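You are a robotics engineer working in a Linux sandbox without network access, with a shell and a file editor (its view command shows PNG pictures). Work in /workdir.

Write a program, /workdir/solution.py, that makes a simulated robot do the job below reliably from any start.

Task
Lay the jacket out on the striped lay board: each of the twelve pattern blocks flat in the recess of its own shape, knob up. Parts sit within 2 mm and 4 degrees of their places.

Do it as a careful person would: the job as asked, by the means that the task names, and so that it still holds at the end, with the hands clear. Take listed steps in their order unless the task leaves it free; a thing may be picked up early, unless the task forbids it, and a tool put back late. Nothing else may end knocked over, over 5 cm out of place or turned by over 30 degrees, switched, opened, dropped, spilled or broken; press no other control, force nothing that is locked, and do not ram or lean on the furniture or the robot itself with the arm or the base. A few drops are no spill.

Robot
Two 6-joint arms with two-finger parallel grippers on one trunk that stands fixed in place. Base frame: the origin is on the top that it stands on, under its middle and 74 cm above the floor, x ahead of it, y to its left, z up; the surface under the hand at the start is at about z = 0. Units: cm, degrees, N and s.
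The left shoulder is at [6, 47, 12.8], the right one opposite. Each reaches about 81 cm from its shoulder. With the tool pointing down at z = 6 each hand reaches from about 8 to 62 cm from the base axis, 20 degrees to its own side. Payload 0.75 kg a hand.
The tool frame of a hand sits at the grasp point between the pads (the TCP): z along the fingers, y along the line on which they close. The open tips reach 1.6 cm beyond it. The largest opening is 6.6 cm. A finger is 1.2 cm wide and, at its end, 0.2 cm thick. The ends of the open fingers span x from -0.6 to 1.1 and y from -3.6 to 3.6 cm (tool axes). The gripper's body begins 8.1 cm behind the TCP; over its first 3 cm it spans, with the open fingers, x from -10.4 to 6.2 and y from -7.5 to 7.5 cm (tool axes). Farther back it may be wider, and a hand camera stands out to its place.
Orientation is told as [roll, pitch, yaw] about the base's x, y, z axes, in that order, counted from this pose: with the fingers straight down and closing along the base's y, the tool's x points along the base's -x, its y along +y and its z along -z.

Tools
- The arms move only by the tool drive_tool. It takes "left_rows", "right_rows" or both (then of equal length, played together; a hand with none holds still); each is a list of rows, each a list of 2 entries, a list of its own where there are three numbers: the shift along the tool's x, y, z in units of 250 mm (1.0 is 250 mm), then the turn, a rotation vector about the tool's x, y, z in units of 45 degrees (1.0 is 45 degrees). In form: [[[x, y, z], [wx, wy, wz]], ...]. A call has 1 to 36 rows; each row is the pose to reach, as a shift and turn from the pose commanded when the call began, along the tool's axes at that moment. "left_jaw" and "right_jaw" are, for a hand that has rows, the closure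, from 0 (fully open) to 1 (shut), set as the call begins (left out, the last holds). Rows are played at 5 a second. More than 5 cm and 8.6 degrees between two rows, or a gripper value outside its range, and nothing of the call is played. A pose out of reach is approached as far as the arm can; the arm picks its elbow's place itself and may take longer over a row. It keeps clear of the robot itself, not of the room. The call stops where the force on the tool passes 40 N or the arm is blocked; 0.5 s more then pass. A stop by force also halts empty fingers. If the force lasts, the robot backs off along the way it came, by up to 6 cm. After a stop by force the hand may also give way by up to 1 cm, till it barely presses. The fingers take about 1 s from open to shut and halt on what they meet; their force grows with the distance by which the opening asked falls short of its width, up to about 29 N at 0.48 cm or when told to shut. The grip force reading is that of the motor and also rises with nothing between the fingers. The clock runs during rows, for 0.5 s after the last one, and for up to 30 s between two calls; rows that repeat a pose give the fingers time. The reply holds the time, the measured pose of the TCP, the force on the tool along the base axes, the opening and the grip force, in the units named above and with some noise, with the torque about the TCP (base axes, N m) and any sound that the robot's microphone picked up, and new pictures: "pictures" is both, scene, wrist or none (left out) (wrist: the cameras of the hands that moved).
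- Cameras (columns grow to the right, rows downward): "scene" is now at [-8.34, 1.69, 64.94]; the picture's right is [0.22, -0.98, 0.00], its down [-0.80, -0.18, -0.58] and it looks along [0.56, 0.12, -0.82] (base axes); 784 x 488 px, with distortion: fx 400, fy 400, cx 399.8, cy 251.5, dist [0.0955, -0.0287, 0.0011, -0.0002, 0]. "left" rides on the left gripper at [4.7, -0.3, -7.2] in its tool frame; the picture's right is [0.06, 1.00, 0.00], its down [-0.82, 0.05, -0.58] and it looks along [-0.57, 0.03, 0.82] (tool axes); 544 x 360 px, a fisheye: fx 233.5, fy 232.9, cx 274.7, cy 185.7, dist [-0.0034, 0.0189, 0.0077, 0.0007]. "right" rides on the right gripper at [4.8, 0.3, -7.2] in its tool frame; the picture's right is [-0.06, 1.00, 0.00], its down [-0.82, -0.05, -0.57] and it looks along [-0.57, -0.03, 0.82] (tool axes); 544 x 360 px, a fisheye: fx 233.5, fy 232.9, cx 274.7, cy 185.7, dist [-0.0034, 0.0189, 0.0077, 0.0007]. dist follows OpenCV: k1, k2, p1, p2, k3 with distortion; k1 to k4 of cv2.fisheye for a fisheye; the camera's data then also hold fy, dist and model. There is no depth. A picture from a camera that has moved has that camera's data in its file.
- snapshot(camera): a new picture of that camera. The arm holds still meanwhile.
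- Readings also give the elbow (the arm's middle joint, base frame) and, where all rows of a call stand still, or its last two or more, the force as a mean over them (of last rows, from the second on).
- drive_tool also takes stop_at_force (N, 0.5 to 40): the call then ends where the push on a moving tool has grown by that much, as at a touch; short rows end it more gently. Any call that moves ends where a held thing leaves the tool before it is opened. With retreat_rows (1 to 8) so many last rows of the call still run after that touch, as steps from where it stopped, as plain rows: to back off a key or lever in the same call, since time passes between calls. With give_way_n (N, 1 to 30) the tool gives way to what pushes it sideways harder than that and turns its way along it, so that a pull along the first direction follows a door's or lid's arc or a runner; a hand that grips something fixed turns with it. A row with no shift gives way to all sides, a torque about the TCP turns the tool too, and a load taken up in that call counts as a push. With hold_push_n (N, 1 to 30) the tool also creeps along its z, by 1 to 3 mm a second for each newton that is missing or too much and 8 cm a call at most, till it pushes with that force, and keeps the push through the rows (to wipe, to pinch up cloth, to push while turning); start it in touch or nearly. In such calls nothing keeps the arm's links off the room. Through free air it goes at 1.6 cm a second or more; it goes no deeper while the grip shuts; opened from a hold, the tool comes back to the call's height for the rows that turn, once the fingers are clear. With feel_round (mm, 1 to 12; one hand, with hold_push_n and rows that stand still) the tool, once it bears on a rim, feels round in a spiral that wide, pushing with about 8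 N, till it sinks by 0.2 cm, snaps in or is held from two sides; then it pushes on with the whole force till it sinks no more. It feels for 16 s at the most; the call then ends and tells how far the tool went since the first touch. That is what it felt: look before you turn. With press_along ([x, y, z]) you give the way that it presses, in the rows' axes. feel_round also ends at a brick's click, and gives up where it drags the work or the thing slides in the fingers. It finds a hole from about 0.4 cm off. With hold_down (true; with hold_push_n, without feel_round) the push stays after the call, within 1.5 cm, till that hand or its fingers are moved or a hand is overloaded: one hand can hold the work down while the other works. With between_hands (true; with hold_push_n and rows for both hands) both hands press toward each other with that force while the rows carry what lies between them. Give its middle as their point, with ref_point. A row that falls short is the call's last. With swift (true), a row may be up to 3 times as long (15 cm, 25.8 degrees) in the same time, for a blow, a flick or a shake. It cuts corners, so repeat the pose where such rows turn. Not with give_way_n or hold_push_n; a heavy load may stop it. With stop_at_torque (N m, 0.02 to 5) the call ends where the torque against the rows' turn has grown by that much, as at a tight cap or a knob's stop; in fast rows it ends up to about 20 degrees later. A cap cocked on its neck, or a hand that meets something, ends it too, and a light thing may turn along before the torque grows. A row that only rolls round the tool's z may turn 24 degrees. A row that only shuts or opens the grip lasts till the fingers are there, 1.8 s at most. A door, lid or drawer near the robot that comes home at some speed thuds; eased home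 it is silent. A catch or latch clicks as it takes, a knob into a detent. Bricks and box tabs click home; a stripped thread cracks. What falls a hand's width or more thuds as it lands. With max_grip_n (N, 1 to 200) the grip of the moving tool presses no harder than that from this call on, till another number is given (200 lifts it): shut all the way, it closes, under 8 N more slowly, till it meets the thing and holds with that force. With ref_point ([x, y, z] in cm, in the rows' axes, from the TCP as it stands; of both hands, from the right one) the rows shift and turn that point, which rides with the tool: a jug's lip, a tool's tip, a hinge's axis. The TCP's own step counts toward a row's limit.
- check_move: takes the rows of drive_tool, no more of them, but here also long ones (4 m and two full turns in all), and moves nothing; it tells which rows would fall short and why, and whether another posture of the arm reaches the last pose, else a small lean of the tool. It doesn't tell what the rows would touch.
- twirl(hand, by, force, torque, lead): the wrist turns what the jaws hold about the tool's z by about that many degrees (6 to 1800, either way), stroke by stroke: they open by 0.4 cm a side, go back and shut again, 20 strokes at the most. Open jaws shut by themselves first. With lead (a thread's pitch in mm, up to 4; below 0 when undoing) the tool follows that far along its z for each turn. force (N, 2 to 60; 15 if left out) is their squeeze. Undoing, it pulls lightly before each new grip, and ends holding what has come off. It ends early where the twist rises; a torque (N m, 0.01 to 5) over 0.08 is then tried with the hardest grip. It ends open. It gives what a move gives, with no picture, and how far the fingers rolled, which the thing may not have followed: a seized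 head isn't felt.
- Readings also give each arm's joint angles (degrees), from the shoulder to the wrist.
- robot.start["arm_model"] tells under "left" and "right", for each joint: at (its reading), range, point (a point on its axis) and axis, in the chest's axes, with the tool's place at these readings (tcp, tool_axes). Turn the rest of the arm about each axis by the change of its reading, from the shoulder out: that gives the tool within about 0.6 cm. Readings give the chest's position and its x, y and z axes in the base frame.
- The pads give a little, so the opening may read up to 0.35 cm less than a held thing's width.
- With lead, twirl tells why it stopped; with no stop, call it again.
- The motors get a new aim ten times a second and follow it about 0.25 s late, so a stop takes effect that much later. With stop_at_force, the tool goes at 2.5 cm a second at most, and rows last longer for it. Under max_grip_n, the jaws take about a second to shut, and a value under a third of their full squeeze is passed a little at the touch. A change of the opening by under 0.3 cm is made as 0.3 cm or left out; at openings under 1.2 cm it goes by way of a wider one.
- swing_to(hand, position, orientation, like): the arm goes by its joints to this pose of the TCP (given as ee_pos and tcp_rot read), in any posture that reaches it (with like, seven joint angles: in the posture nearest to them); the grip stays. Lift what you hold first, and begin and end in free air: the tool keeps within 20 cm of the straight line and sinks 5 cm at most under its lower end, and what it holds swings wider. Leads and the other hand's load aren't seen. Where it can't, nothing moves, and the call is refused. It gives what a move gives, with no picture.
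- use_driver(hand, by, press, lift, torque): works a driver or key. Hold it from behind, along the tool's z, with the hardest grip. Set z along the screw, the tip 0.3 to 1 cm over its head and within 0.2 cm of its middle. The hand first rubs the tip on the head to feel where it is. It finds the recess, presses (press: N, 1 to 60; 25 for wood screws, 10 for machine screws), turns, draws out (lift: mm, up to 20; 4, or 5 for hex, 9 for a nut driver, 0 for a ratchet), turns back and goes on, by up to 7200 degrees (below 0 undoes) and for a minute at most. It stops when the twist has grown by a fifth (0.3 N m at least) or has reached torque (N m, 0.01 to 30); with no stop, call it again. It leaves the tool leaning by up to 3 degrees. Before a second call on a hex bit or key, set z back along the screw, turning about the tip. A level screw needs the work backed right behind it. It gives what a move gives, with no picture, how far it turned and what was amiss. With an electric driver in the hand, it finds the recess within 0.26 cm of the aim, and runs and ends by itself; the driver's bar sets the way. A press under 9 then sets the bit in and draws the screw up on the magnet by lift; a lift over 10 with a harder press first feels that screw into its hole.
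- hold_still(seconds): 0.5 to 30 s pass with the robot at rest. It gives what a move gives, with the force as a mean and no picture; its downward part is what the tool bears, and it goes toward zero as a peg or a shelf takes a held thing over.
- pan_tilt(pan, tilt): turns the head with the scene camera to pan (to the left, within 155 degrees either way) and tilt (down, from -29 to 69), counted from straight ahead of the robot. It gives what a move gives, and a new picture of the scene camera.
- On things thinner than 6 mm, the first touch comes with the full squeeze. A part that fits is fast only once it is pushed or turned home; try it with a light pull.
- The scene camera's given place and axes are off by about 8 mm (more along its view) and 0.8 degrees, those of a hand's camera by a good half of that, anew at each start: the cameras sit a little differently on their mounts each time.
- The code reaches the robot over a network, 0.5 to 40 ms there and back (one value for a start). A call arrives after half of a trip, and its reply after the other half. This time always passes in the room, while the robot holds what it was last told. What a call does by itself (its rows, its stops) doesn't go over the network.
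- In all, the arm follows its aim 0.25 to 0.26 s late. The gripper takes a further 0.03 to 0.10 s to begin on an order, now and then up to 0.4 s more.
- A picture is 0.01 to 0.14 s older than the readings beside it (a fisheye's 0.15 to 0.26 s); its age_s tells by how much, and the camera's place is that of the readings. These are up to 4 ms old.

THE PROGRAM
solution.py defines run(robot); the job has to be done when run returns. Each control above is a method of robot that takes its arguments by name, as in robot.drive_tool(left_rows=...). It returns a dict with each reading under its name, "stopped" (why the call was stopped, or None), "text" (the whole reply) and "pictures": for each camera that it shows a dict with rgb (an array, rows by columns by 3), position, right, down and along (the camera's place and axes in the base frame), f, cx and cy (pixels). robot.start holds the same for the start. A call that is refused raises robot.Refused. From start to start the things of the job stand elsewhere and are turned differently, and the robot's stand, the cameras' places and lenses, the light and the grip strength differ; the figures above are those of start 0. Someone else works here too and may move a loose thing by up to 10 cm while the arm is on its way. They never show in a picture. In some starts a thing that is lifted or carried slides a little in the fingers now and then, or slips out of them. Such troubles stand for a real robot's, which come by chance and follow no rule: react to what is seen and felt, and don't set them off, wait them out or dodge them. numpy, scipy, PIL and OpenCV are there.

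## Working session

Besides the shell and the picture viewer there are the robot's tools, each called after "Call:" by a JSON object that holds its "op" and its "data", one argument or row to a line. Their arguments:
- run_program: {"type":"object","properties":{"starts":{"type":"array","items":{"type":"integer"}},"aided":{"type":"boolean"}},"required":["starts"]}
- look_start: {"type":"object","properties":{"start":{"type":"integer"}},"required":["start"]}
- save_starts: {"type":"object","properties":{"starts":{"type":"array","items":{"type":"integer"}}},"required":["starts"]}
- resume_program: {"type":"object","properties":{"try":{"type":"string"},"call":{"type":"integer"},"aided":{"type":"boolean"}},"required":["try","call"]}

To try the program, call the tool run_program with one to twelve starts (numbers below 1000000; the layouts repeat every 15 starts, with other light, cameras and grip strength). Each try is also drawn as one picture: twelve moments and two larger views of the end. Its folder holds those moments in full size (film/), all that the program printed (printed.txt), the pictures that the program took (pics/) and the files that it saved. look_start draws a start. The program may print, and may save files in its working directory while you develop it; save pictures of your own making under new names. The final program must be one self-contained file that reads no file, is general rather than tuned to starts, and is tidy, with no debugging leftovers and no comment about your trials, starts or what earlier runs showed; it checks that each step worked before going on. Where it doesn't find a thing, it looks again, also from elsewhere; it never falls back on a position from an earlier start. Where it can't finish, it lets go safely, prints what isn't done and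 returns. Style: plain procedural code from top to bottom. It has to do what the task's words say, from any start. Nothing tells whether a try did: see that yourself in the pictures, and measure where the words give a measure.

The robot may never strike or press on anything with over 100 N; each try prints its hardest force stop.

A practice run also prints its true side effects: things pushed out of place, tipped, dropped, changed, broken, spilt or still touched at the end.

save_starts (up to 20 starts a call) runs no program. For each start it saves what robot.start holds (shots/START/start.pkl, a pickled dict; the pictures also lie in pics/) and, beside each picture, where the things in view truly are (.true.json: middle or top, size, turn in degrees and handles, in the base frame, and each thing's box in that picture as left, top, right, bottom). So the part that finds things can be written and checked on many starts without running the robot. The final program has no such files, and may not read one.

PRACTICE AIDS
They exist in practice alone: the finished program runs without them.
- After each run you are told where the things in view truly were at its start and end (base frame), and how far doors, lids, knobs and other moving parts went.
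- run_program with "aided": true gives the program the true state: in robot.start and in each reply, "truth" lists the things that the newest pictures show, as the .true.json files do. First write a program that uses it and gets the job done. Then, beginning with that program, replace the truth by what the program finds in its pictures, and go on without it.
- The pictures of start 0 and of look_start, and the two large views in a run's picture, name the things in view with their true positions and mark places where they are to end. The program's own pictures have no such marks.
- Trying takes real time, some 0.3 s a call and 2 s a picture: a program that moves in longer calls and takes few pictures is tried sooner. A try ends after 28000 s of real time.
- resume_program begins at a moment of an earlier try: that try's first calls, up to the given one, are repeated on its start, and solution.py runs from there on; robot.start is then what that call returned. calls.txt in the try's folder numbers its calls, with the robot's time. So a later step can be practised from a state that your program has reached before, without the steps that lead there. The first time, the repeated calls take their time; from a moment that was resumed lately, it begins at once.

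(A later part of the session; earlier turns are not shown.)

```bash
cd /workdir; cat src/1_model.py src/2_vision.py
```

```text
"""Lays the twelve pattern blocks of the jacket into the recesses of the lay board.

The head camera finds the board and the blocks. Each arm is calibrated against the board
with its hand camera. Then block after block is looked at closely, taken by its knob,
lined up over its recess, eased in and checked.

Lengths are in cm and angles in radians. A pose is a 4 x 4 matrix. A block's frame lies at
the foot of its knob and the board's frame in the middle of its top, both with z upward.
"""
import cv2
import numpy as np
from scipy.optimize import least_squares
from scipy.spatial.transform import Rotation

DEG = np.pi / 180
inv = np.linalg.inv
norm = np.linalg.norm

# ---------------------------------------------------------------- the things of the job

BOARD_HALF = np.array([19.0, 13.5])
BOARD_TOP = 2.3
RECESS_DEPTH = 0.65
RECESS_PLAY = 0.067
PLATE = 0.75
KNOB_RADIUS = 0.6
KNOB_HEIGHT = 1.95

# Outlines about the knob, counterclockwise.
OUTLINES = {
    "forepart": [(-6.86, -1.77), (-6.46, -2.57), (-5.48, -2.97), (0.65, -2.77), (5.3, -2.98),
                 (6.13, -2.48), (6.25, -1.49), (7.33, -1.09), (8.64, -0.79), (7.94, 1.62),
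                 (6.52, 1.33), (5.13, 1.43), (4.35, 2.01), (4.44, 3.22), (1.62, 2.82),
                 (-0.83, 2.82), (-6.86, 3.22)],
    "backpart": [(-7.89, -0.52), (-7.6, -1.12), (-7.48, -2.12), (-3.36, -2.12), (1.61, -1.83),
                 (7.6, -2.11), (7.6, 2.28), (1.59, 1.79), (-0.88, 1.99), (-3.38, 2.48),
                 (-4.0, 1.99), (-5.38, 1.79), (-7.09, 2.08)],
    "sleeve": [(-4.48, 2.02), (-5.58, 1.33), (-6.09, 0.32), (-5.99, -0.49), (-5.19, -1.5),
               (-3.98, -2.18), (0.98, -2.09), (6.2, -1.29), (6.5, 1.62), (1.0, 1.72),
               (-3.49, 2.41)],
    "undersleeve": [(-5.06, -0.85), (0.21, -1.44), (5.53, -1.43), (4.85, -0.57), (4.34, 0.46),
                    (4.44, 1.56), (-0.07, 1.16), (-5.27, 1.46)],
    "collar": [(-4.59, -0.77), (-3.41, -1.37), (-1.46, -0.98), (0.04, -0.85), (1.41, -0.96),
               (3.44, -1.36), (4.6, -0.77), (4.0, 1.03), (0.0, 1.23), (-4.0, 1.03)],
    "belt": [(-4.0, 0.0), (-3.1, -1.0), (3.1, -1.0), (4.0, 0.0), (3.1, 1.0), (-3.1, 1.0)],
    "pocket": [(-2.04, -1.8), (1.35, -1.8), (1.86, -1.5), (2.17, -1.0), (2.17, 1.0),
               (1.86, 1.5), (1.35, 1.8), (-2.04, 1.8)],
}

# The recesses: paint and shape of the block, whether the shape is mirrored, where its knob
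# lies on the board, and the turns (degrees) in which it fits.
RECESSES = [
    ("tan", "forepart", False, (-10.871, -9.508), (0,)),
    ("green", "forepart", True, (-9.092, 9.223), (0,)),
    ("green", "backpart", False, (-9.836, -3.291), (0,)),
    ("tan", "backpart", True, (-10.126, 2.882), (0,)),
    ("tan", "sleeve", False, (4.79, -10.298), (0,)),
    ("green", "sleeve", True, (5.198, 10.03), (0,)),
    ("green", "undersleeve", False, (4.058, -5.459), (0,)),
    ("tan", "undersleeve", True, (4.328, 5.307), (0,)),
    ("tan", "collar", False, (3.591, -1.542), (0,)),
    ("tan", "belt", False, (3.19, 1.673), (0, 180)),
    ("tan", "pocket", False, (14.713, 3.572), (0,)),
    ("tan", "pocket", False, (14.835, -3.602), (180,)),
]

# ---------------------------------------------------------------- the robot

SIDES = {"left": 1, "right": -1}
SHOULDER = np.array([6.0, 47.0, 12.8])
UPPER_ARM, FOREARM, HAND = 30.586, 30.006, 19.974
ELBOW_CRANK = 11.22 * DEG
FINGERS_DOWN = np.diag([-1.0, 1.0, -1.0])
FULL_OPENING = 6.6

# Joints: waist, shoulder, elbow, forearm roll, wrist pitch and spin.
JOINT_LOW = np.array([-170, -90, 6, -95, 4, -172]) * DEG
JOINT_HIGH = np.array([170, 80.5, 160, 95, 124, 172]) * DEG
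JOINT_TOLERANCE = np.array([0.04, 0.04, 0.05, 0.05, 0.05, 0.08]) * DEG
PARKED = np.array([0, -13, 93.5, 0, 99.5, 0]) * DEG

# Points on the outside of a hand, in the tool frame.
HAND_HULL = np.array([(x, side * y, z) for side in (1, -1) for x, y, z in (
    (0.35, 1.2, 1.6), (1.6, 3.5, -2), (3, 3, -4.6), (3, 6, -4.6), (5.9, 0, -6.7), (5.9, 1.8, -6.7),
    (6.2, 2, -8.1), (2.2, 5, -8.1), (2.2, 7.5, -9), (-2.2, 7.5, -9), (-6, 2, -8.1),
    (-10.6, 0.5, -9), (4, 2, -12))])

# A hand camera on its mount: its place, and its right, down and along, in the tool frame.
MOUNTS = {
    "left": ([4.76, -0.31, -7.15], [[0.061, 0.9981, -0.0006], [-0.8172, 0.0496, -0.5743],
                                    [-0.5731, 0.0355, 0.8187]]),
    "right": ([4.72, 0.29, -7.17], [[-0.0587, 0.9983, -0.0008], [-0.8169, -0.0485, -0.5748],
                                    [-0.5738, -0.0331, 0.8183]]),
}
FISHEYE_RADIUS = 260

# A finger as the hand camera sees it, in the tool frame with the jaws shut: its sharp
# edges (ridge, tip, inner edge), and a rough outline of all that it hides.
FINGER_EDGES = [((1.39, 1.37, -1.16), (0.9, 0.22, 1.34)), ((0.6, 0, 1.6), (0.05, 0, 1.6)),
                ((-0.29, 0.04, 1.22), (-1.69, 0.43, -2.61))]
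FINGER_SHADOW = [(0.85, 0, 1.6), (0.85, 0.1, 1.6), (1.45, 1.5, -1.4), (3.05, 0.9, -4.6),
                 (3.05, 2.5, -4.6), (3.05, 4.5, -4.6), (3.05, 12, -4.6), (-3, 12, -7.5),
                 (-3, 0.6, -7), (-1.86, 0.48, -3.1), (-0.15, 0, 1.6)]

# ---------------------------------------------------------------- the way of working

# Pan and tilt of the head (degrees) in the order in which they are tried.
HEAD_POSES = [(0, 58), (0, 69), (35, 58), (-35, 58), (80, 65), (-80, 65)]

# Views of the board for calibration: turn of the waist away from the board (degrees),
# reach beyond its middle and height (cm), then spin, forearm roll and wrist pitch (degrees).
CALIBRATION_POSES = [(0, -3, 15, 0, 0, 0), (-8, 6, 11, 75, 8, 0), (8, -14, 12, -75, -10, 0),
                     (5, 6, 12, 0, 0, -18), (-5, -8, 15, 40, 0, 10), (0, 0, 13, -40, 10, 0),
                     (0, -10, 18, 0, 0, -10)]

GRIP_POINT = np.array([0.35, 0, 0.9])   # in the tool frame: the middle of the pads
GRIP_HEIGHT = 1.15                      # of that point over the foot of the knob
LOOK_HEIGHT = 5.5                       # over the grip, for the close look at a block
NEAR_HEIGHT = 2.2                       # over the grip, for the last look
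CARRY_Z = 6.7                           # of the top face of a carried block
HOVER = 0.5                             # over the board, for lining a block up
BEARING = 0.4                           # the aim lies so far below what a block bears on
APPROACH_OPENING = 3.6
RELEASE_OPENING = 2.3
MOST_SEATING_TILT = 32                  # degrees that the tool may lean over the board
MOST_TILT = 60                          # and to fetch a far block
MOST_TRIES = 6                          # failed tries after which a block is left

# The doubt about a pose, along and about the thing's own axes.
LYING_SPREAD = [1, 1, 0.2, 0.6 * DEG, 0.6 * DEG, 8 * DEG]
HELD_SPREAD = [0.15, 0.15, 0.08, 0.8 * DEG, 0.8 * DEG, 3 * DEG]
BOARD_SPREAD = [0.4, 0.4, 0.3, 0.5 * DEG, 0.5 * DEG, 0.7 * DEG]


# ---------------------------------------------------------------- geometry

def make_pose(rotation, position):
    pose = np.eye(4)
    pose[:3, :3] = rotation
    pose[:3, 3] = position
    return pose


def from_motion(motion):
    """The pose of a shift (three numbers) and a rotation vector (three more)."""
    return make_pose(Rotation.from_rotvec(motion[3:]).as_matrix(), motion[:3])


def to_motion(pose):
    return np.r_[pose[:3, 3], Rotation.from_matrix(pose[:3, :3]).as_rotvec()]


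def level_pose(x, y, z, yaw=0.0):
    c, s = np.cos(yaw), np.sin(yaw)
    return np.array([[c, -s, 0, x], [s, c, 0, y], [0, 0, 1, z], [0, 0, 0, 1.0]])


def pitched(angle):
    c, s = np.cos(angle), np.sin(angle)
    return np.array([[c, 0, s, 0], [0, 1, 0, 0], [-s, 0, c, 0], [0, 0, 0, 1.0]])


def raised(pose, height):
    return level_pose(0, 0, height) @ pose


def yaw_of(pose):
    return np.arctan2(pose[1, 0], pose[0, 0])


def tilt_of(pose):
    return np.arccos(np.clip(abs(pose[2, 2]), 0, 1))


def wrapped(angle):
    return (angle + np.pi) % (2 * np.pi) - np.pi


def placed(pose, points):
    return np.asarray(points) @ pose[:3, :3].T + pose[:3, 3]


def at_height(points, z):
    return np.c_[points[:, :2], np.broadcast_to(z, len(points))]


def ramp(value, low, high):
    return np.clip((value - low) / (high - low), 0, 1)


def grown(outline, margin):
    along = np.roll(outline, -1, 0) - outline
    after = np.c_[along[:, 1], -along[:, 0]] / norm(along, axis=1)[:, None]
    before = np.roll(after, 1, 0)
    return outline + margin * (after + before) / (1 + np.sum(after * before, 1))[:, None]


def edge_points(outline, step):
    """Points along an outline, clear of its corners, and their outward normals."""
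    points, normals = [], []
    for start, end in zip(outline, np.roll(outline, -1, 0)):
        length = norm(end - start)
        along = (end - start) / length
        for distance in np.linspace(0.12, length - 0.12, max(2, int(length / step))):
            points.append([*(start + distance * along), 0])
            normals.append([along[1], -along[0], 0])
    return np.array(points), np.array(normals)


def build_seats():
    """One entry for each recess. The block that belongs in it is called its kind."""
    seats = []
    for paint, shape, mirrored, (x, y), turns in RECESSES:
        outline = np.array(OUTLINES[shape])
        if mirrored:
            outline = outline[::-1] * [-1, 1]
        kind = {"name": f"{paint} {shape}", "paint": paint, "outline": outline,
                "edge": edge_points(outline, 0.15), "radius": norm(outline, axis=1).max()}
        poses = [level_pose(x, y, PLATE - RECESS_DEPTH, turn * DEG) for turn in turns]
        recess = placed(poses[0], at_height(grown(outline, RECESS_PLAY), 0))[:, :2]
        seats.append({"kind": kind, "poses": poses, "recess": recess,
                      "edge": edge_points(recess, 0.25), "block": None})
    return seats


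# ---------------------------------------------------------------- pictures

def project(view, points):
    """The pixels of points that are given in the camera's frame."""
    k = view["dist"]
    x, y, z = points[..., 0], points[..., 1], points[..., 2]
    if view["model"] == "fisheye":
        radius = np.hypot(x, y) + 1e-9
        angle = np.minimum(np.arctan2(radius, z), 1.6)
        a2 = angle * angle
        scale = angle * (1 + a2 * (k[0] + a2 * (k[1] + a2 * (k[2] + a2 * k[3])))) / radius
        u, v = x * scale, y * scale
    else:
        x, y = x / np.maximum(z, 1e-3), y / np.maximum(z, 1e-3)
        r2 = np.minimum(x * x + y * y, 3)
        scale = 1 + r2 * (k[0] + r2 * (k[1] + r2 * k[4]))
        u = x * scale + 2 * k[2] * x * y + k[3] * (r2 + 2 * x * x)
        v = y * scale + 2 * k[3] * x * y + k[2] * (r2 + 2 * y * y)
    pixels = np.stack([u * view["f"] + view["cx"], v * view["fy"] + view["cy"]], -1)
    return np.clip(pixels, -5000, 5000)


def pixels_of(view, pose, points):
    """The pixels of points of a thing whose pose in the base frame is given."""
    return project(view, placed(inv(view["camera"]) @ pose, points))


def sample(image, pixels):
    grid = np.atleast_2d(pixels[..., 0]), np.atleast_2d(pixels[..., 1])
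    values = cv2.remap(image, *(axis.astype(np.float32) for axis in grid), cv2.INTER_LINEAR)
    return values.reshape(pixels.shape[:-1] + image.shape[2:])


def make_view(picture, camera, balance):
    """A picture with its camera's pose, the maps to search in and the mask of clear sight."""
    colour = cv2.GaussianBlur(picture["rgb"].astype(np.float32), (0, 0), 0.6)
    colour *= np.float32(balance)
    red, green, blue = np.moveaxis(np.log(cv2.GaussianBlur(colour, (0, 0), 0.5) + 8), 2, 0)
    greenish = ramp(green - red, 0.06, 0.18) * ramp(colour[..., 1], 45, 70)
    tan = (ramp(green - red + 0.35 * (green - blue), -0.115, -0.065) * (1 - greenish)
           * ramp(green - blue, 0.06, 0.12) * ramp(colour[..., 1], 70, 95))
    clear = np.ones(tan.shape, np.float32)
    if picture["model"] == "fisheye":
        rows, columns = np.indices(tan.shape)
        clear[np.hypot(columns - picture["cx"], rows - picture["cy"]) > FISHEYE_RADIUS] = 0
    return dict(picture, camera=camera, colour=colour, clear=clear, tan=tan, green=greenish,
                bright=colour[..., 1].copy(), white=colour.min(2), warmth=green - blue,
                blue=colour[..., 2] - colour[..., 0], yellow=colour[..., 1] - colour[..., 2],
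                greenness=colour @ np.float32([-0.8, 1, -0.15]))


def hide(view, pixels, margin):
    """Takes a polygon of the picture out of the mask of clear sight."""
    polygon = [np.round(pixels).astype(np.int32)]
    cv2.fillPoly(view["clear"], polygon, 0)
    cv2.polylines(view["clear"], polygon, True, 0, 2 * margin + 1)


def finger_points(points, opening, side):
    return (np.array(points) + [0, opening / 2, 0]) * [1, side, 1]


def hide_fingers(view, tool, opening):
    for side in (1, -1):
        hide(view, pixels_of(view, tool, finger_points(FINGER_SHADOW, opening, side)), 3)


def hide_knob(view, pose):
    angles = np.arange(0, 360, 30) * DEG
    ring = KNOB_RADIUS * np.c_[np.cos(angles), np.sin(angles)]
    pixels = pixels_of(view, pose, np.vstack([at_height(ring, 0), at_height(ring, KNOB_HEIGHT)]))
    hide(view, cv2.convexHull(pixels.astype(np.float32))[:, 0], 1)


def without_block(view, kind, pose):
    """A copy of the view in which what that block covers is masked."""
    view = dict(view, clear=view["clear"].copy())
    for z in (0, -PLATE / 2, -PLATE):
        hide(view, pixels_of(view, pose, at_height(kind["edge"][0][::3], z)), 2)
    hide_knob(view, pose)
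    return view


# ---------------------------------------------------------------- fitting edges

def make_edges(points, normals, feature, step, paint=None):
    """Model edges across which a map of the view falls outward by at least that step."""
    return {"points": points, "normals": normals, "feature": feature, "step": step,
            "paint": paint}


def edge_pixels(view, pose, edges):
    """Where the edges lie in the picture, and their outward normals there."""
    points, normals = edges["points"], edges["normals"]
    along = edges.get("along", np.cross([0, 0, 1], normals))
    pixels = pixels_of(view, pose, points)
    tangent = pixels_of(view, pose, points + 0.01 * along) - pixels
    across = np.c_[-tangent[:, 1], tangent[:, 0]] / (norm(tangent, axis=1)[:, None] + 1e-12)
    outward = np.sum((pixels_of(view, pose, points + 0.01 * normals) - pixels) * across, 1)
    return pixels, across * np.sign(outward)[:, None]


def match_edges(view, pose, edges, reach):
    """Seeks each edge point across its edge. Also tells how many of them are in sight."""
    pixels, across = edge_pixels(view, pose, edges)
    steps = np.arange(-reach - 1.5, reach + 1.6, 0.5)
    line = pixels[:, None] + steps[:, None] * across[:, None]
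    profile, clear = sample(view[edges["feature"]], line), sample(view["clear"], line) > 0.99
    fall = (profile[:, :-4] - profile[:, 4:]) * (clear[:, :-4] & clear[:, 4:])
    steps = steps[2:-2]
    best = np.clip((fall * (1 - 0.5 * (steps / (reach + 1)) ** 2)).argmax(1), 1, len(steps) - 2)
    before, peak, after = (fall[np.arange(len(best)), best + k] for k in (-1, 0, 1))
    curve = np.minimum(before - 2 * peak + after, -1e-6)
    offset = steps[best] + 0.5 * np.clip(0.5 * (before - after) / curve, -1, 1)
    target = pixels + offset[:, None] * across
    middle = clear.shape[1] // 2
    in_sight = clear[:, middle - 3] & clear[:, middle + 3]
    found = in_sight & (peak > edges["step"]) & (before > 0) & (after > 0)
    if edges["paint"]:
        found &= sample(view[edges["paint"]], target - 2 * across) > 0.3
    return edges["points"][found], target[found], across[found], in_sight.sum()


def fit_pose(view, pose, groups, reaches, expected, spread):
    """Moves a pose till its edges lie on those of the picture.

    It is held near the expected pose; spread is the doubt about that, along and about the
    thing's own axes. The result holds the pose, how many edge points agree with it, their
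    share of those in sight, and the information (inverse covariance) that they give.
    """
    prior = np.diag(1 / np.asarray(spread, float) ** 2)
    for reach in reaches:
        matches = [match_edges(view, pose, edges, reach) for edges in groups
                   if len(edges["points"])]
        points, targets, across = (np.vstack([m[k] for m in matches]) for k in range(3))
        noise = max(0.4, reach / 5)
        for _ in range(3):
            pixels = pixels_of(view, pose, points)
            miss = np.sum((targets - pixels) * across, 1)
            slope = np.stack([np.sum((pixels_of(view, pose, points + 1e-4 * axis) - pixels)
                                     * across, 1) / 1e-4 for axis in np.eye(3)], 1)
            jacobian = np.c_[slope, np.cross(points, slope)]
            weight = 0.15 / (noise ** 2 + miss ** 2)
            information = jacobian.T @ (jacobian * weight[:, None])
            pull = jacobian.T @ (miss * weight) - prior @ to_motion(inv(expected) @ pose)
            pose = pose @ from_motion(np.linalg.solve(information + prior, pull))
    agreeing = int(np.sum(np.abs(miss) < 0.8))
    return {"pose": pose, "count": agreeing, "information": information,
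            "share": agreeing / max(1, sum(m[3] for m in matches))}


def fit_fingers(view, opening):
    """The pose of the fingers in a hand camera's picture, fitted near the base frame."""
    view = dict(view, dark=-np.log(view["colour"].max(2) + 25))
    points, along, normals = [], [], []
    for side in (1, -1):
        for (start, end), outward in zip(FINGER_EDGES, ((1, 1, 0), (0, -1, 0), (0, -1, 0))):
            start, end = finger_points([start, end], opening, side)
            line = np.linspace(start, end, int(4 + 6 * norm(end - start)))
            points += list(line)
            along += [end - start] * len(line)
            normals += [np.multiply(outward, [1, side, 1])] * len(line)
    edges = dict(make_edges(np.array(points), np.array(normals), "dark", 0.2),
                 along=np.array(along))
    across = edge_pixels(view, np.eye(4), edges)[1]
    shifts = np.mgrid[-1.5:1.51:0.125, -1.5:1.51:0.125, -0.9:0.91:0.3].reshape(3, -1).T
    pixels = pixels_of(view, np.eye(4), edges["points"] + shifts[:, None])
    contrast = sample(view["dark"], pixels - 3 * across) - sample(view["dark"], pixels + 3 * across)
    start = level_pose(*shifts[np.minimum(contrast, 0.6).mean(1).argmax()])
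    return fit_pose(view, start, [edges], (6, 4, 3, 2, 2), np.eye(4), [0.5] * 3 + [0.5 * DEG] * 3)


def board_edges(view, board, seats):
    """What shows of the board: floors of empty recesses, seated blocks and the far rim."""
    eye = placed(inv(board), view["camera"][:3, 3])
    points, normals = edge_points(BOARD_HALF * [(-1, -1), (1, -1), (1, 1), (-1, 1)], 0.3)
    far = np.sum((eye - points) * normals, 1) < -0.5
    groups = [make_edges(points[far], normals[far], "blue", 9)]
    for seat in seats:
        if seat["block"] is None:
            points, normals = seat["edge"]
            wall_shows = np.sum((eye - points) * normals, 1) < 0
            points = at_height(points, np.where(wall_shows, -RECESS_DEPTH, 0))
            edges = make_edges(points, normals, "white", 14)
        else:
            points, normals = (part[::2] for part in seat["kind"]["edge"])
            edges = top_edges(seat["kind"], placed(seat["block"], points),
                              normals @ seat["block"][:3, :3].T)
        steep = norm(eye[:2] - edges["points"][:, :2], axis=1) < 2.2 * eye[2]
        groups.append(dict(edges, points=edges["points"][steep], normals=edges["normals"][steep]))
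    return groups


def fit_board(view, board, seats, reaches, spread):
    return fit_pose(view, board, board_edges(view, board, seats), reaches, board, spread)


def top_edges(kind, points, normals):
    """The edges of a block's painted top."""
    feature = "bright" if kind["paint"] == "tan" else "greenness"
    return make_edges(points, normals, feature, 9, kind["paint"])


def fit_block(view, kind, pose, spread, reaches=(8, 6, 4), lifted=False):
    """Fits a block, first roughly to its colour and then to its sharp edges.

    The wooden side of a lifted block looks much like a tan top, so such a block is fitted
    by its whole silhouette against the board.
    """
    view = dict(view, clear=view["clear"].copy())
    hide_knob(view, pose)
    points, normals = kind["edge"]
    if lifted and kind["paint"] == "tan":
        side_shows = np.sum((placed(inv(pose), view["camera"][:3, 3]) - points) * normals, 1) > 0
        points = at_height(points, -PLATE * side_shows)
        rough = make_edges(points, normals, "warmth", 0.1)
        sharp = make_edges(points, normals, "yellow", 7)
    else:
        rough = make_edges(points, normals, kind["paint"], 0.25)
        sharp = top_edges(kind, points, normals)
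    start = fit_pose(view, pose, [rough], reaches, pose, spread)["pose"] if reaches else pose
    return fit_pose(view, start, [sharp], (3, 2, 2), pose, spread)


# ---------------------------------------------------------------- finding things

def plan_view(view, image, corner, size, z, cell):
    """An image of the view, drawn onto a level plane: rows go along y and columns along x."""
    x, y = np.meshgrid(*(low + cell * np.arange(int(length / cell))
                         for low, length in zip(corner, size)))
    return sample(image, pixels_of(view, np.eye(4), np.stack([x, y, np.full_like(x, z)], -1)))


def stencil(outlines, yaw, half, cell):
    """The outlines, turned and filled, in a square image of 2 * half + 1 cells."""
    image = np.zeros((8 * half + 4, 8 * half + 4), np.float32)
    for outline in outlines:
        corners = placed(level_pose(0, 0, 0, yaw), at_height(outline, 0))[:, :2]
        corners = 4 * (corners / cell + half) + 1.5
        cv2.fillPoly(image, [np.round(16 * corners).astype(np.int32)], 1, shift=4)
    return cv2.resize(image, (2 * half + 1, 2 * half + 1), interpolation=cv2.INTER_AREA)


def seek_board(view, seats, corner, size, turns):
    """The level pose at which the pattern of the recesses matches the picture best."""
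    cell, half = 0.5, 48
    clear = plan_view(view, view["clear"], corner, size, BOARD_TOP - 0.3, cell)
    image = plan_view(view, view["white"], corner, size, BOARD_TOP - 0.3, cell) * clear
    mean = cv2.GaussianBlur(image, (0, 0), 6) / (cv2.GaussianBlur(clear, (0, 0), 6) + 1e-3)
    image = np.clip(image - mean * clear, -30, 30)
    best = -np.inf
    for yaw in turns:
        pattern = stencil([seat["recess"] for seat in seats], yaw, half, cell)
        pattern -= cv2.GaussianBlur(pattern, (0, 0), 6)
        _, score, _, at = cv2.minMaxLoc(cv2.matchTemplate(image, pattern, cv2.TM_CCORR))
        if score > best:
            best, pose = score, level_pose(*(corner + cell * np.add(at, half)), BOARD_TOP, yaw)
    return pose


def white_balance(view, board, seats):
    """The gains that make the floors of the empty recesses grey."""
    middles = np.array([seat["poses"][0][:3, 3] for seat in seats if seat["block"] is None])
    pixels = pixels_of(view, board, at_height(middles, -RECESS_DEPTH))
    floors = sample(view["rgb"].astype(np.float32), pixels)[sample(view["clear"], pixels) > 0.99]
    floors = floors[floors.min(1) > 0.7 * floors.min(1).max(initial=0)]
    return np.median(floors.mean(1, keepdims=True) / floors, 0) if len(floors) else np.ones(3)


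def match_outline(evidence, kind, around, cell, turns):
    """The best places of a block's outline near some cell of a map of its paint.

    The map is 1 on the paint, -1 off it and 0 where nothing shows. Gives (score, column,
    row, yaw) for each turn; a score of 1 is a block seen whole with bare ground around it.
    """
    half, slack = int((kind["radius"] + 1) / cell), int(around[2] / cell)
    side = 2 * (half + slack) + 1
    patch = cv2.getRectSubPix(np.pad(evidence, 1), (side, side), (around[0] + 1.0, around[1] + 1.0))
    patterns = kind.setdefault("patterns", {})
    matches = []
    for turn in turns:
        if (turn, cell) not in patterns:
            inside = stencil([kind["outline"]], turn * DEG, half, cell)
            ring = stencil([grown(kind["outline"], 0.7)], turn * DEG, half, cell) - inside
            inside -= cv2.circle(0 * inside, (half, half), int(0.8 / cell), 1, -1) * inside
            patterns[turn, cell] = 0.5 * (inside / inside.sum() - ring / ring.sum())
        scores = cv2.matchTemplate(patch, patterns[turn, cell], cv2.TM_CCORR)
        _, score, _, at = cv2.minMaxLoc(scores)
        matches.append((score, around[0] + at[0] - slack, around[1] + at[1] - slack, turn * DEG))
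    return matches


def seek_blocks(view, kinds, corner, size, z, cell):
    """Candidates for blocks of these kinds that lie level at height z, the best first."""
    clear = plan_view(view, view["clear"], corner, size, z, cell)
    found = []
    for paint in sorted({kind["paint"] for kind in kinds}):
        painted = plan_view(view, view[paint], corner, size, z, cell) * clear
        joined = cv2.morphologyEx(np.uint8(painted > 0.5), cv2.MORPH_CLOSE, np.ones((3, 3)))
        _, _, boxes, middles = cv2.connectedComponentsWithStats(joined)
        for box, middle in zip(boxes[1:], middles[1:]):
            area = box[4] * cell ** 2
            for kind in kinds:
                own_area = cv2.contourArea(kind["outline"].astype(np.float32))
                if kind["paint"] != paint or not 0.3 * own_area < area < own_area + 150:
                    continue
                misfit = abs(np.log(area / own_area))
                slack = 1.5 if misfit < 0.25 else 5
                matches = match_outline(2 * painted - clear, kind, (*np.round(middle), slack),
                                        cell, range(0, 360, 4))
                for _ in range(2):
                    score, column, row, yaw = max(matches)
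                    x, y = np.add(corner, (cell * column, cell * row))
                    found.append({"kind": kind, "pose": level_pose(x, y, z, yaw), "score": score,
                                  "rank": score - 0.2 * max(0, misfit - 0.15)})
                    matches = [m for m in matches if abs(wrapped(m[3] - yaw)) > 45 * DEG]
    return sorted(found, key=lambda block: -block["rank"])


def footprint(block):
    return placed(block["pose"], at_height(block["kind"]["outline"], 0))[:, :2].astype(np.float32)


def overlap(first, second):
    """Whether the knob of one block lies on the other."""
    return any(cv2.pointPolygonTest(footprint(a), tuple(b["pose"][:2, 3]), True) > -0.5
               for a, b in ((first, second), (second, first)))
```

```bash
cd /workdir; cat src/3_arm.py src/4_setup.py
```

```text
# ---------------------------------------------------------------- the arms

def shoulder_of(arm):
    return SHOULDER * [1, arm["side"], 1]


def link_poses(arm, joints):
    """The poses of the elbow, the wrist and the tool."""
    elbow = (level_pose(*shoulder_of(arm), joints[0]) @ pitched(joints[1])
             @ level_pose(0, 0, UPPER_ARM))
    wrist = elbow @ pitched(joints[2]) @ level_pose(0, 0, FOREARM, joints[3])
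    return elbow, wrist, wrist @ pitched(joints[4]) @ level_pose(0, 0, HAND, joints[5])


def tool_pose(arm, joints):
    return link_poses(arm, joints)[2]


def solve_joints(arm, tool):
    """The joints for a pose of the tool, with the elbow up; None if it is too far."""
    wrist = tool[:3, 3] - HAND * tool[:3, 2] - shoulder_of(arm)
    bend = (wrist @ wrist - UPPER_ARM ** 2 - FOREARM ** 2) / (2 * UPPER_ARM * FOREARM)
    if abs(bend) >= 1:
        return None
    waist, elbow = np.arctan2(wrist[1], wrist[0]), np.arccos(bend)
    shoulder = (np.arctan2(np.hypot(*wrist[:2]), wrist[2])
                - np.arctan2(FOREARM * np.sin(elbow), UPPER_ARM + FOREARM * bend))
    hand = (level_pose(0, 0, 0, waist) @ pitched(shoulder + elbow)).T @ tool
    return np.array([waist, shoulder, elbow, np.arctan2(hand[1, 2], hand[0, 2]),
                     np.arccos(np.clip(hand[2, 2], -1, 1)), np.arctan2(hand[2, 1], -hand[2, 0])])


def gravity_load(joints):
    """How strongly gravity pulls on each joint, as a share of its usual load."""
    upper, fore = np.sin(joints[1]), np.sin(joints[1] + joints[2])
    hand = np.sin(joints[1] + joints[2] + joints[4])
    return np.array([0, 0.8 * upper + 0.6 * fore, 0.6 * fore + 0.5 * hand + 0.3, 0, hand, 0])


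def reading_error(errors, joints):
    """True less read joint angles: an offset for each joint, and sag under the arm's weight."""
    return errors[:6] + gravity_load(joints) * [0, errors[6], errors[7], 0, errors[8], 0]


def true_tool(arm):
    return tool_pose(arm, arm["joints"] + reading_error(arm["errors"], arm["joints"]))


def joints_for(arm, tool):
    """The readings at which the tool truly has that pose; None if the arm can't take it."""
    joints = solve_joints(arm, tool)
    if joints is None:
        return None
    joints = joints - reading_error(arm["errors"], joints - arm["errors"][:6])
    return joints if np.all((JOINT_LOW < joints) & (joints < JOINT_HIGH)) else None


def note_reply(arm, reply):
    """Reads the joints from a reply, and sharpens them with the finer reading of the TCP."""
    name, sign = arm["name"], -arm["side"]
    told = np.array(reply[name + "_joint angles"]) * DEG
    joints = np.array([sign * told[0], told[1] + ELBOW_CRANK, told[3] - ELBOW_CRANK,
                       sign * told[4], told[5], sign * told[6]])
    turn = Rotation.from_euler("xyz", reply[name + "_tcp_rot"], degrees=True).as_matrix()
    read = make_pose(turn @ FINGERS_DOWN, reply[name + "_ee_pos"])
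    back = inv(tool_pose(arm, joints))
    weight = np.array([70] * 3 + [2000] * 3)
    jacobian = np.array([to_motion(back @ tool_pose(arm, joints + 1e-5 * unit)) / 1e-5 * weight
                         for unit in np.eye(6)]).T
    step = np.linalg.solve(jacobian.T @ jacobian + 2000 ** 2 * np.eye(6),
                           jacobian.T @ (to_motion(back @ read) * weight))
    arm.update(joints=joints + step, opening=reply[name + "_grip_width"], reply=reply)


def make_arm(robot, name):
    place, axes = MOUNTS[name]
    mount = make_pose(Rotation.from_matrix(np.transpose(axes)).as_matrix(), place)
    arm = {"robot": robot, "name": name, "side": SIDES[name], "aim": None, "held": None,
           "mount": mount, "nominal_mount": mount, "errors": np.zeros(9), "sights": [],
           "balance": np.ones(3),
           "extra_lead": {1: np.zeros(6), -1: np.zeros(6)}}
    note_reply(arm, robot.start)
    return arm


def swing(arm, aim):
    """Goes through free air to an aim given outright, so that the aim is known again."""
    tool = tool_pose(arm, aim)
    turn = Rotation.from_matrix(tool[:3, :3] @ FINGERS_DOWN).as_euler("xyz", degrees=True)
    note_reply(arm, arm["robot"].swing_to(hand=arm["name"], position=tool[:3, 3].tolist(),
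                                          orientation=turn.tolist()))
    arm["aim"] = np.array(aim)


def drive(arm, aims, opening=None, **options):
    """Plays a list of joint aims, five a second; the jaws are set as the first begins."""
    name = arm["name"]
    if opening is not None:
        options[name + "_jaw"] = 1 - opening / FULL_OPENING
    for first in range(0, len(aims), 36):
        part = aims[first:first + 36]
        back = inv(tool_pose(arm, arm["aim"]))
        rows = [to_motion(back @ tool_pose(arm, aim)) for aim in part]
        rows = [[(row[:3] / 25).tolist(), (row[3:] / (45 * DEG)).tolist()] for row in rows]
        reply = arm["robot"].drive_tool(**{name + "_rows": rows}, **options)
        note_reply(arm, reply)
        arm["aim"] = np.array(part[-1])
        if reply["stopped"] or np.abs(arm["aim"] - arm["joints"]).max() > 7 * DEG:
            arm["aim"] = arm["joints"] + lead(arm, arm["joints"], np.zeros(6))
            raise RuntimeError(f"the {name} arm stopped short: {reply['stopped']}")


def lead(arm, joints, direction):
    """How far an aim has to lie ahead of joints that go in these directions (1, -1 or 0).

    The joints are soft: they sag under gravity, and friction makes them trail their aim.
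    """
    load = gravity_load(joints)
    sag = np.array([0, 1.15, 0.8, 0, 0.1, 0]) * load
    friction = np.array([0.3, 0.35, 0.42, 0.14, 0.16, 0.26]) + [0, 0.3 * abs(load[1]), 0, 0, 0, 0]
    forward, backward = arm["extra_lead"][1], arm["extra_lead"][-1]
    return ((direction * friction - sag) * DEG
            + (forward + backward + direction * (forward - backward)) / 2)


def glide(arm, goal, speed=4.0, opening=None, free=True):
    """Eases the joints to these readings, at no more than speed cm a row.

    In free air, what is left of the error corrects the lead of the joints that moved.
    """
    start = arm["joints"]
    direction = np.sign(goal - start) * (np.abs(goal - start) > JOINT_TOLERANCE)
    path = [tool_pose(arm, start + (goal - start) * part) for part in np.linspace(0, 1, 11)]
    steps = np.array([to_motion(inv(a) @ b) for a, b in zip(path, path[1:])])
    count = 16 * max(norm(steps[:, :3], axis=1).max() / speed,
                     norm(steps[:, 3:], axis=1).max() / (7.5 * DEG))
    parts = (1 - np.cos(np.linspace(0, np.pi, int(count) + 3)[1:])) / 2
    points = [start + (goal - start) * part for part in parts]
    drive(arm, [point + lead(arm, point, direction) for point in points + [goal]], opening)
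    if free:
        miss = np.clip(goal - arm["joints"], -0.5 * DEG, 0.5 * DEG)
        shared = 0.3 * (np.abs(goal - start) > 5 * DEG)
        for sign, extra in arm["extra_lead"].items():
            extra += miss * np.where(direction == sign, 0.8, shared * (direction != 0))


def reach_for(arm, tool):
    joints = joints_for(arm, tool)
    if joints is None:
        raise RuntimeError(f"a pose is out of the {arm['name']} arm's reach")
    return joints


def move_tool(arm, tool, within=None, speed=1.5, opening=None):
    """Moves the tool the short way to a true pose and corrects it till it is within so many cm."""
    goal = reach_for(arm, tool)
    for _ in range(4):
        glide(arm, goal, speed, opening)
        miss = to_motion(inv(tool) @ true_tool(arm))
        if within is None or max(norm(miss[:3]), 8 * norm(miss[3:])) < within:
            break


def set_jaws(arm, opening):
    drive(arm, [arm["aim"]] * 5, opening)


def hand_view(arm):
    """A new picture of the hand camera, placed where that camera truly is."""
    drive(arm, [arm["aim"]], pictures="wrist")
    tool = true_tool(arm)
    view = make_view(arm["reply"]["pictures"][arm["name"]], tool @ arm["mount"], arm["balance"])
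    hide_fingers(view, tool, arm["opening"])
    return view


# ---------------------------------------------------------------- keeping clear

def clearance(job, arm, joints, spare=None):
    """The least room around the hand and what it holds; the spare block is no obstacle."""
    elbow, wrist, tool = link_poses(arm, joints + reading_error(arm["errors"], joints))
    points = placed(tool, HAND_HULL)
    base_radius = np.where(points[:, 2] < 16, 10.2, 7.7)
    if arm["held"]:
        outline = at_height(arm["held"]["kind"]["edge"][0][::8], -PLATE)
        points = np.vstack([points, placed(tool @ arm["held"]["pose"], outline)])
        base_radius = np.r_[base_radius, [8.5] * len(outline)]
    links = np.vstack([np.linspace(elbow[:3, 3], wrist[:3, 3], 8),
                       np.linspace(wrist[:3, 3], tool[:3, 3], 5)[:3]])
    room = [norm(links[:, :2], axis=1) - 8, points[:, 2],
            norm(points[:, :2], axis=1) - np.where(points[:, 2] < 5, 6, 3.5)]
    room += [norm(points[:, :2] - SHOULDER[:2] * [1, side], axis=1) - base_radius
             for side in (1, -1)]
    on_board = placed(inv(job["board"]), points)
    room.append(np.maximum((np.abs(on_board[:, :2]) - BOARD_HALF).max(1) - 1, on_board[:, 2]))
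    blocks = [(block["pose"], block["kind"]["radius"]) for block in job["loose"]
              if block is not spare]
    blocks += [(job["board"] @ seat["block"], 0) for seat in job["seats"]
               if seat["block"] is not None]
    for pose, radius in blocks:
        aside, above = norm(points[:, :2] - pose[:2, 3], axis=1), points[:, 2] - pose[2, 3]
        room += [np.maximum(aside - 1.4, above - KNOB_HEIGHT), np.maximum(aside - radius, above + 0.3)]
    return min(part.min() for part in room)


def hanging_joints(arm, waist, radius, height, spin):
    """The joints that hold the tool straight down at that distance from the shoulder."""
    tool = level_pose(*shoulder_of(arm)[:2], height, waist) @ level_pose(radius, 0, 0)
    return np.r_[solve_joints(arm, tool @ pitched(np.pi))[:5], spin]


def travel(job, arm, goal, opening=None):
    """Takes the joints to a far goal by the simplest way that keeps clear of everything."""
    start = arm["joints"]
    routes = [[goal]]
    for radius, height in ((40, 13), (28, 13), (28, 20)):
        middle = (start + goal) / 2
        routes.append([hanging_joints(arm, middle[0], radius, height, middle[5]), goal])
    for radius, height in ((28, 13), (22, 22)):
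        routes.append([hanging_joints(arm, end[0], radius, height, end[5])
                       for end in (start, goal)] + [goal])
    wanted = min(1.3, clearance(job, arm, start), clearance(job, arm, goal)) - 0.2
    rooms = []
    for route in routes:
        rooms.append(min(clearance(job, arm, joints) for a, b in zip([start] + route, route)
                         for joints in np.linspace(a, b, 2 + int(np.abs(b - a).max() / (3 * DEG)))))
        if rooms[-1] >= wanted:
            break
    for joints in routes[np.argmax(rooms)]:
        glide(arm, joints, opening=opening)


def park(job, arm):
    if np.abs(arm["joints"] - PARKED).max() > 5 * DEG:
        travel(job, arm, PARKED)


# ---------------------------------------------------------------- finding the board and blocks

def head_view(job, pan, tilt):
    picture = job["robot"].pan_tilt(pan=pan, tilt=tilt)["pictures"]["scene"]
    axes = Rotation.from_matrix(np.transpose([picture[key] for key in ("right", "down", "along")]))
    camera = make_pose(axes.as_matrix(), picture["position"]) @ job["head_error"]
    return make_view(picture, camera, job["balance"])


def levelled(pose, z):
    return level_pose(*pose[:2, 3], z, yaw_of(pose))


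def correct_head(job, view, seen):
    """Corrects the head camera's pose so that the board, seen there, lies where it is known to."""
    camera = job["board"] @ inv(seen) @ view["camera"]
    job["head_error"] = job["head_error"] @ inv(view["camera"]) @ camera
    job["balance"] = white_balance(view, seen, job["seats"])


def find_board(job):
    """Finds the board with the head camera. Gives the view and the board's pose in it."""
    for pan, tilt in HEAD_POSES:
        view = head_view(job, pan, tilt)
        guess = seek_board(view, job["seats"], (-35, -70), (130, 140), np.arange(0, 360, 3) * DEG)
        fit = fit_board(view, guess, job["seats"], (5, 4, 3, 2, 2), [2, 2, 2, 0.03, 0.03, 0.06])
        if fit["share"] > 0.5 and fit["count"] > 300:
            job["board"] = levelled(fit["pose"], BOARD_TOP)
            return view, fit["pose"]
    raise LookupError("the lay board is nowhere to be seen")


def missing_kinds(job):
    """The kinds of block that are neither seated nor known to lie somewhere."""
    kinds = [seat["kind"] for seat in job["seats"] if seat["block"] is None]
    for block in job["loose"]:
        kinds.remove(next(kind for kind in kinds if kind["name"] == block["kind"]["name"]))
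    return kinds


def distinct(kinds):
    return list({kind["name"]: kind for kind in kinds}.values())


def over_board(job, pose, margin=0.0):
    return bool(np.all(np.abs((inv(job["board"]) @ pose)[:2, 3]) < BOARD_HALF + margin))


def loose_candidates(job, view, kinds, corner, size, cell):
    """Blocks in the view that lie on the table or on the board, but not in a recess."""
    for seat in job["seats"]:
        if seat["block"] is not None:
            view = without_block(view, seat["kind"], job["board"] @ seat["block"])
    on_table = seek_blocks(view, kinds, corner, size, PLATE, cell)
    found = [block for block in on_table if not over_board(job, block["pose"], -1)]
    if any(over_board(job, block["pose"], 3) for block in on_table):
        found += [block for block in seek_blocks(view, kinds, corner, size, BOARD_TOP + PLATE, cell)
                  if over_board(job, block["pose"])]
    return sorted(found, key=lambda block: -block["rank"])


def survey(job, view=None):
    """Lists the loose blocks anew, turning the head as long as some are missing."""
    job["loose"] = []
    for least in (0.5, 0.3):
        for pan, tilt in HEAD_POSES:
            if not missing_kinds(job):
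                return
            view = view or head_view(job, pan, tilt)
            for block in loose_candidates(job, view, distinct(missing_kinds(job)),
                                          (-35, -70), (120, 140), 0.25):
                wanted = block["kind"]["name"] in [kind["name"] for kind in missing_kinds(job)]
                near = min(norm(block["pose"][:2, 3] - shoulder_of(arm)[:2]) for arm in job["arms"])
                if (wanted and block["rank"] > least and near < 82
                        and not any(overlap(block, other) for other in job["loose"])):
                    job["loose"].append(block)
                    dbg("survey", pan, tilt, block["kind"]["name"], "%.2f %.2f" % (block["score"], block["rank"]), show(block["pose"]))  # DBG
            view = None


# ---------------------------------------------------------------- calibration

def measure_mount(arm):
    """Finds how the hand camera truly sits, from the open fingers in its picture."""
    view = dict(hand_view(arm), camera=arm["mount"])
    view["clear"] = np.ones_like(view["clear"])
    fit = fit_fingers(view, arm["opening"])
    dbg("mount", arm["name"], fit["count"], "%.2f" % fit["share"], show6(fit["pose"]))  # DBG
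    if fit["share"] < 0.5:
        return False
    arm["finger_fit"] = dict(fit, pose=inv(arm["mount"]) @ fit["pose"])
    arm["mount"] = inv(arm["finger_fit"]["pose"])
    return True


def weighted_miss(fit, expected, least):
    """How far a fitted pose is from the expected one, in units of the doubt about it."""
    doubt = inv(fit["information"] + 1e-3 * np.eye(6)) + np.diag(np.square(least))
    return np.linalg.solve(np.linalg.cholesky(doubt), to_motion(inv(fit["pose"]) @ expected))


def calibration_misses(values, arms, board):
    """Values: a shift and turn of the board, then for each arm its errors and its mount's."""
    misses = [values[:3] / [1.5, 1.5, 1 * DEG]]
    board = board @ level_pose(values[0], values[1], 0, values[2])
    for arm, own in zip(arms, values[3:].reshape(len(arms), 15)):
        mount = from_motion(own[9:]) @ arm["nominal_mount"]
        misses.append(own / ([2 * DEG] * 6 + [0.7 * DEG] * 3 + [0.5] * 3 + [0.5 * DEG] * 3))
        if "finger_fit" in arm:
            misses.append(weighted_miss(arm["finger_fit"], inv(mount), [0.02] * 3 + [0.2 * DEG] * 3))
        for joints, fit in arm["sights"]:
            camera = tool_pose(arm, joints + reading_error(own[:9], joints)) @ mount
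            misses.append(weighted_miss(fit, inv(camera) @ board, [0.04] * 3 + [0.1 * DEG] * 3))
    return np.concatenate(misses)


def solve_calibration(job, board):
    """Fits the arms' errors, their cameras' mounts and the board's place to all sights of it."""
    result = least_squares(calibration_misses, np.zeros(3 + 15 * len(job["arms"])), loss="soft_l1",
                           f_scale=3, x_scale="jac", args=(job["arms"], board))
    job["board"] = board @ level_pose(*result.x[:2], 0, result.x[2])
    for arm, own in zip(job["arms"], result.x[3:].reshape(-1, 15)):
        arm.update(errors=own[:9], mount=from_motion(own[9:]) @ arm["nominal_mount"])
    dbg("calibration cost %.1f" % result.cost, show(job["board"]), *[a["errors"] / DEG for a in job["arms"]])  # DBG


def sight_board(job, view):
    """Finds the board in a hand camera's view, within some cm and degrees of its known place."""
    board = job["board"]
    guess = seek_board(view, job["seats"], board[:2, 3] - 28, (56, 56),
                       yaw_of(board) + np.arange(-10, 11, 2) * DEG)
    fits = [fit_board(view, start, job["seats"], (16, 12, 9, 7, 5, 4, 3, 2, 2),
                      [2, 2, 1.5] + [4 * DEG] * 3) for start in (guess, board)]
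    return max(fits, key=lambda fit: fit["count"])


def calibrate(job, arm, board):
    """Looks at the board from several postures and fits the arm's errors to what is seen."""
    toward = job["board"][:2, 3] - shoulder_of(arm)[:2]
    waist, middle = np.arctan2(toward[1], toward[0]), min(norm(toward), 50)
    good = 0
    for turn, out, height, spin, roll, pitch in CALIBRATION_POSES:
        joints = hanging_joints(arm, waist + turn * DEG, middle + out, height, spin * DEG)
        joints += np.array([0, 0, 0, roll, pitch, 0]) * DEG
        if clearance(job, arm, joints) < 3:
            continue
        travel(job, arm, joints)
        view = hand_view(arm)
        fit = sight_board(job, view)
        dbg("sight", arm["name"], fit["count"], "%.2f" % fit["share"], show6(inv(job["board"]) @ fit["pose"]))  # DBG
        if fit["share"] < 0.6 or fit["count"] < 200:
            continue
        arm["balance"] = white_balance(view, fit["pose"], job["seats"])
        arm["sights"].append((arm["joints"], dict(fit, pose=inv(view["camera"]) @ fit["pose"])))
        solve_calibration(job, board)
        good += 1
        if good == 4:
            break
    return good >= 2


def set_up(job):
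    """Finds the board, calibrates both arms and the head camera by it, and finds the blocks."""
    for arm in job["arms"]:
        swing(arm, PARKED)
    view, seen = find_board(job)
    board = job["board"]
    for arm in job["arms"]:
        for waist in (0, 25, 50):
            travel(job, arm, PARKED - [arm["side"] * waist * DEG, 0, 0, 0, 0, 0])
            if measure_mount(arm):
                break
        if not calibrate(job, arm, board):
            raise LookupError(f"the {arm['name']} hand's camera doesn't find the board")
        park(job, arm)
    correct_head(job, view, seen)
    survey(job)
    corners = at_height(BOARD_HALF * [(-1, -1), (1, -1), (1, 1), (-1, 1)], 0)
    standing = ([block["pose"][:3, 3] for block in job["loose"]] + list(placed(job["board"], corners))
                + [shoulder_of(arm) for arm in job["arms"]])
    job["table"] = cv2.convexHull(np.float32([point[:2] for point in standing]))
```

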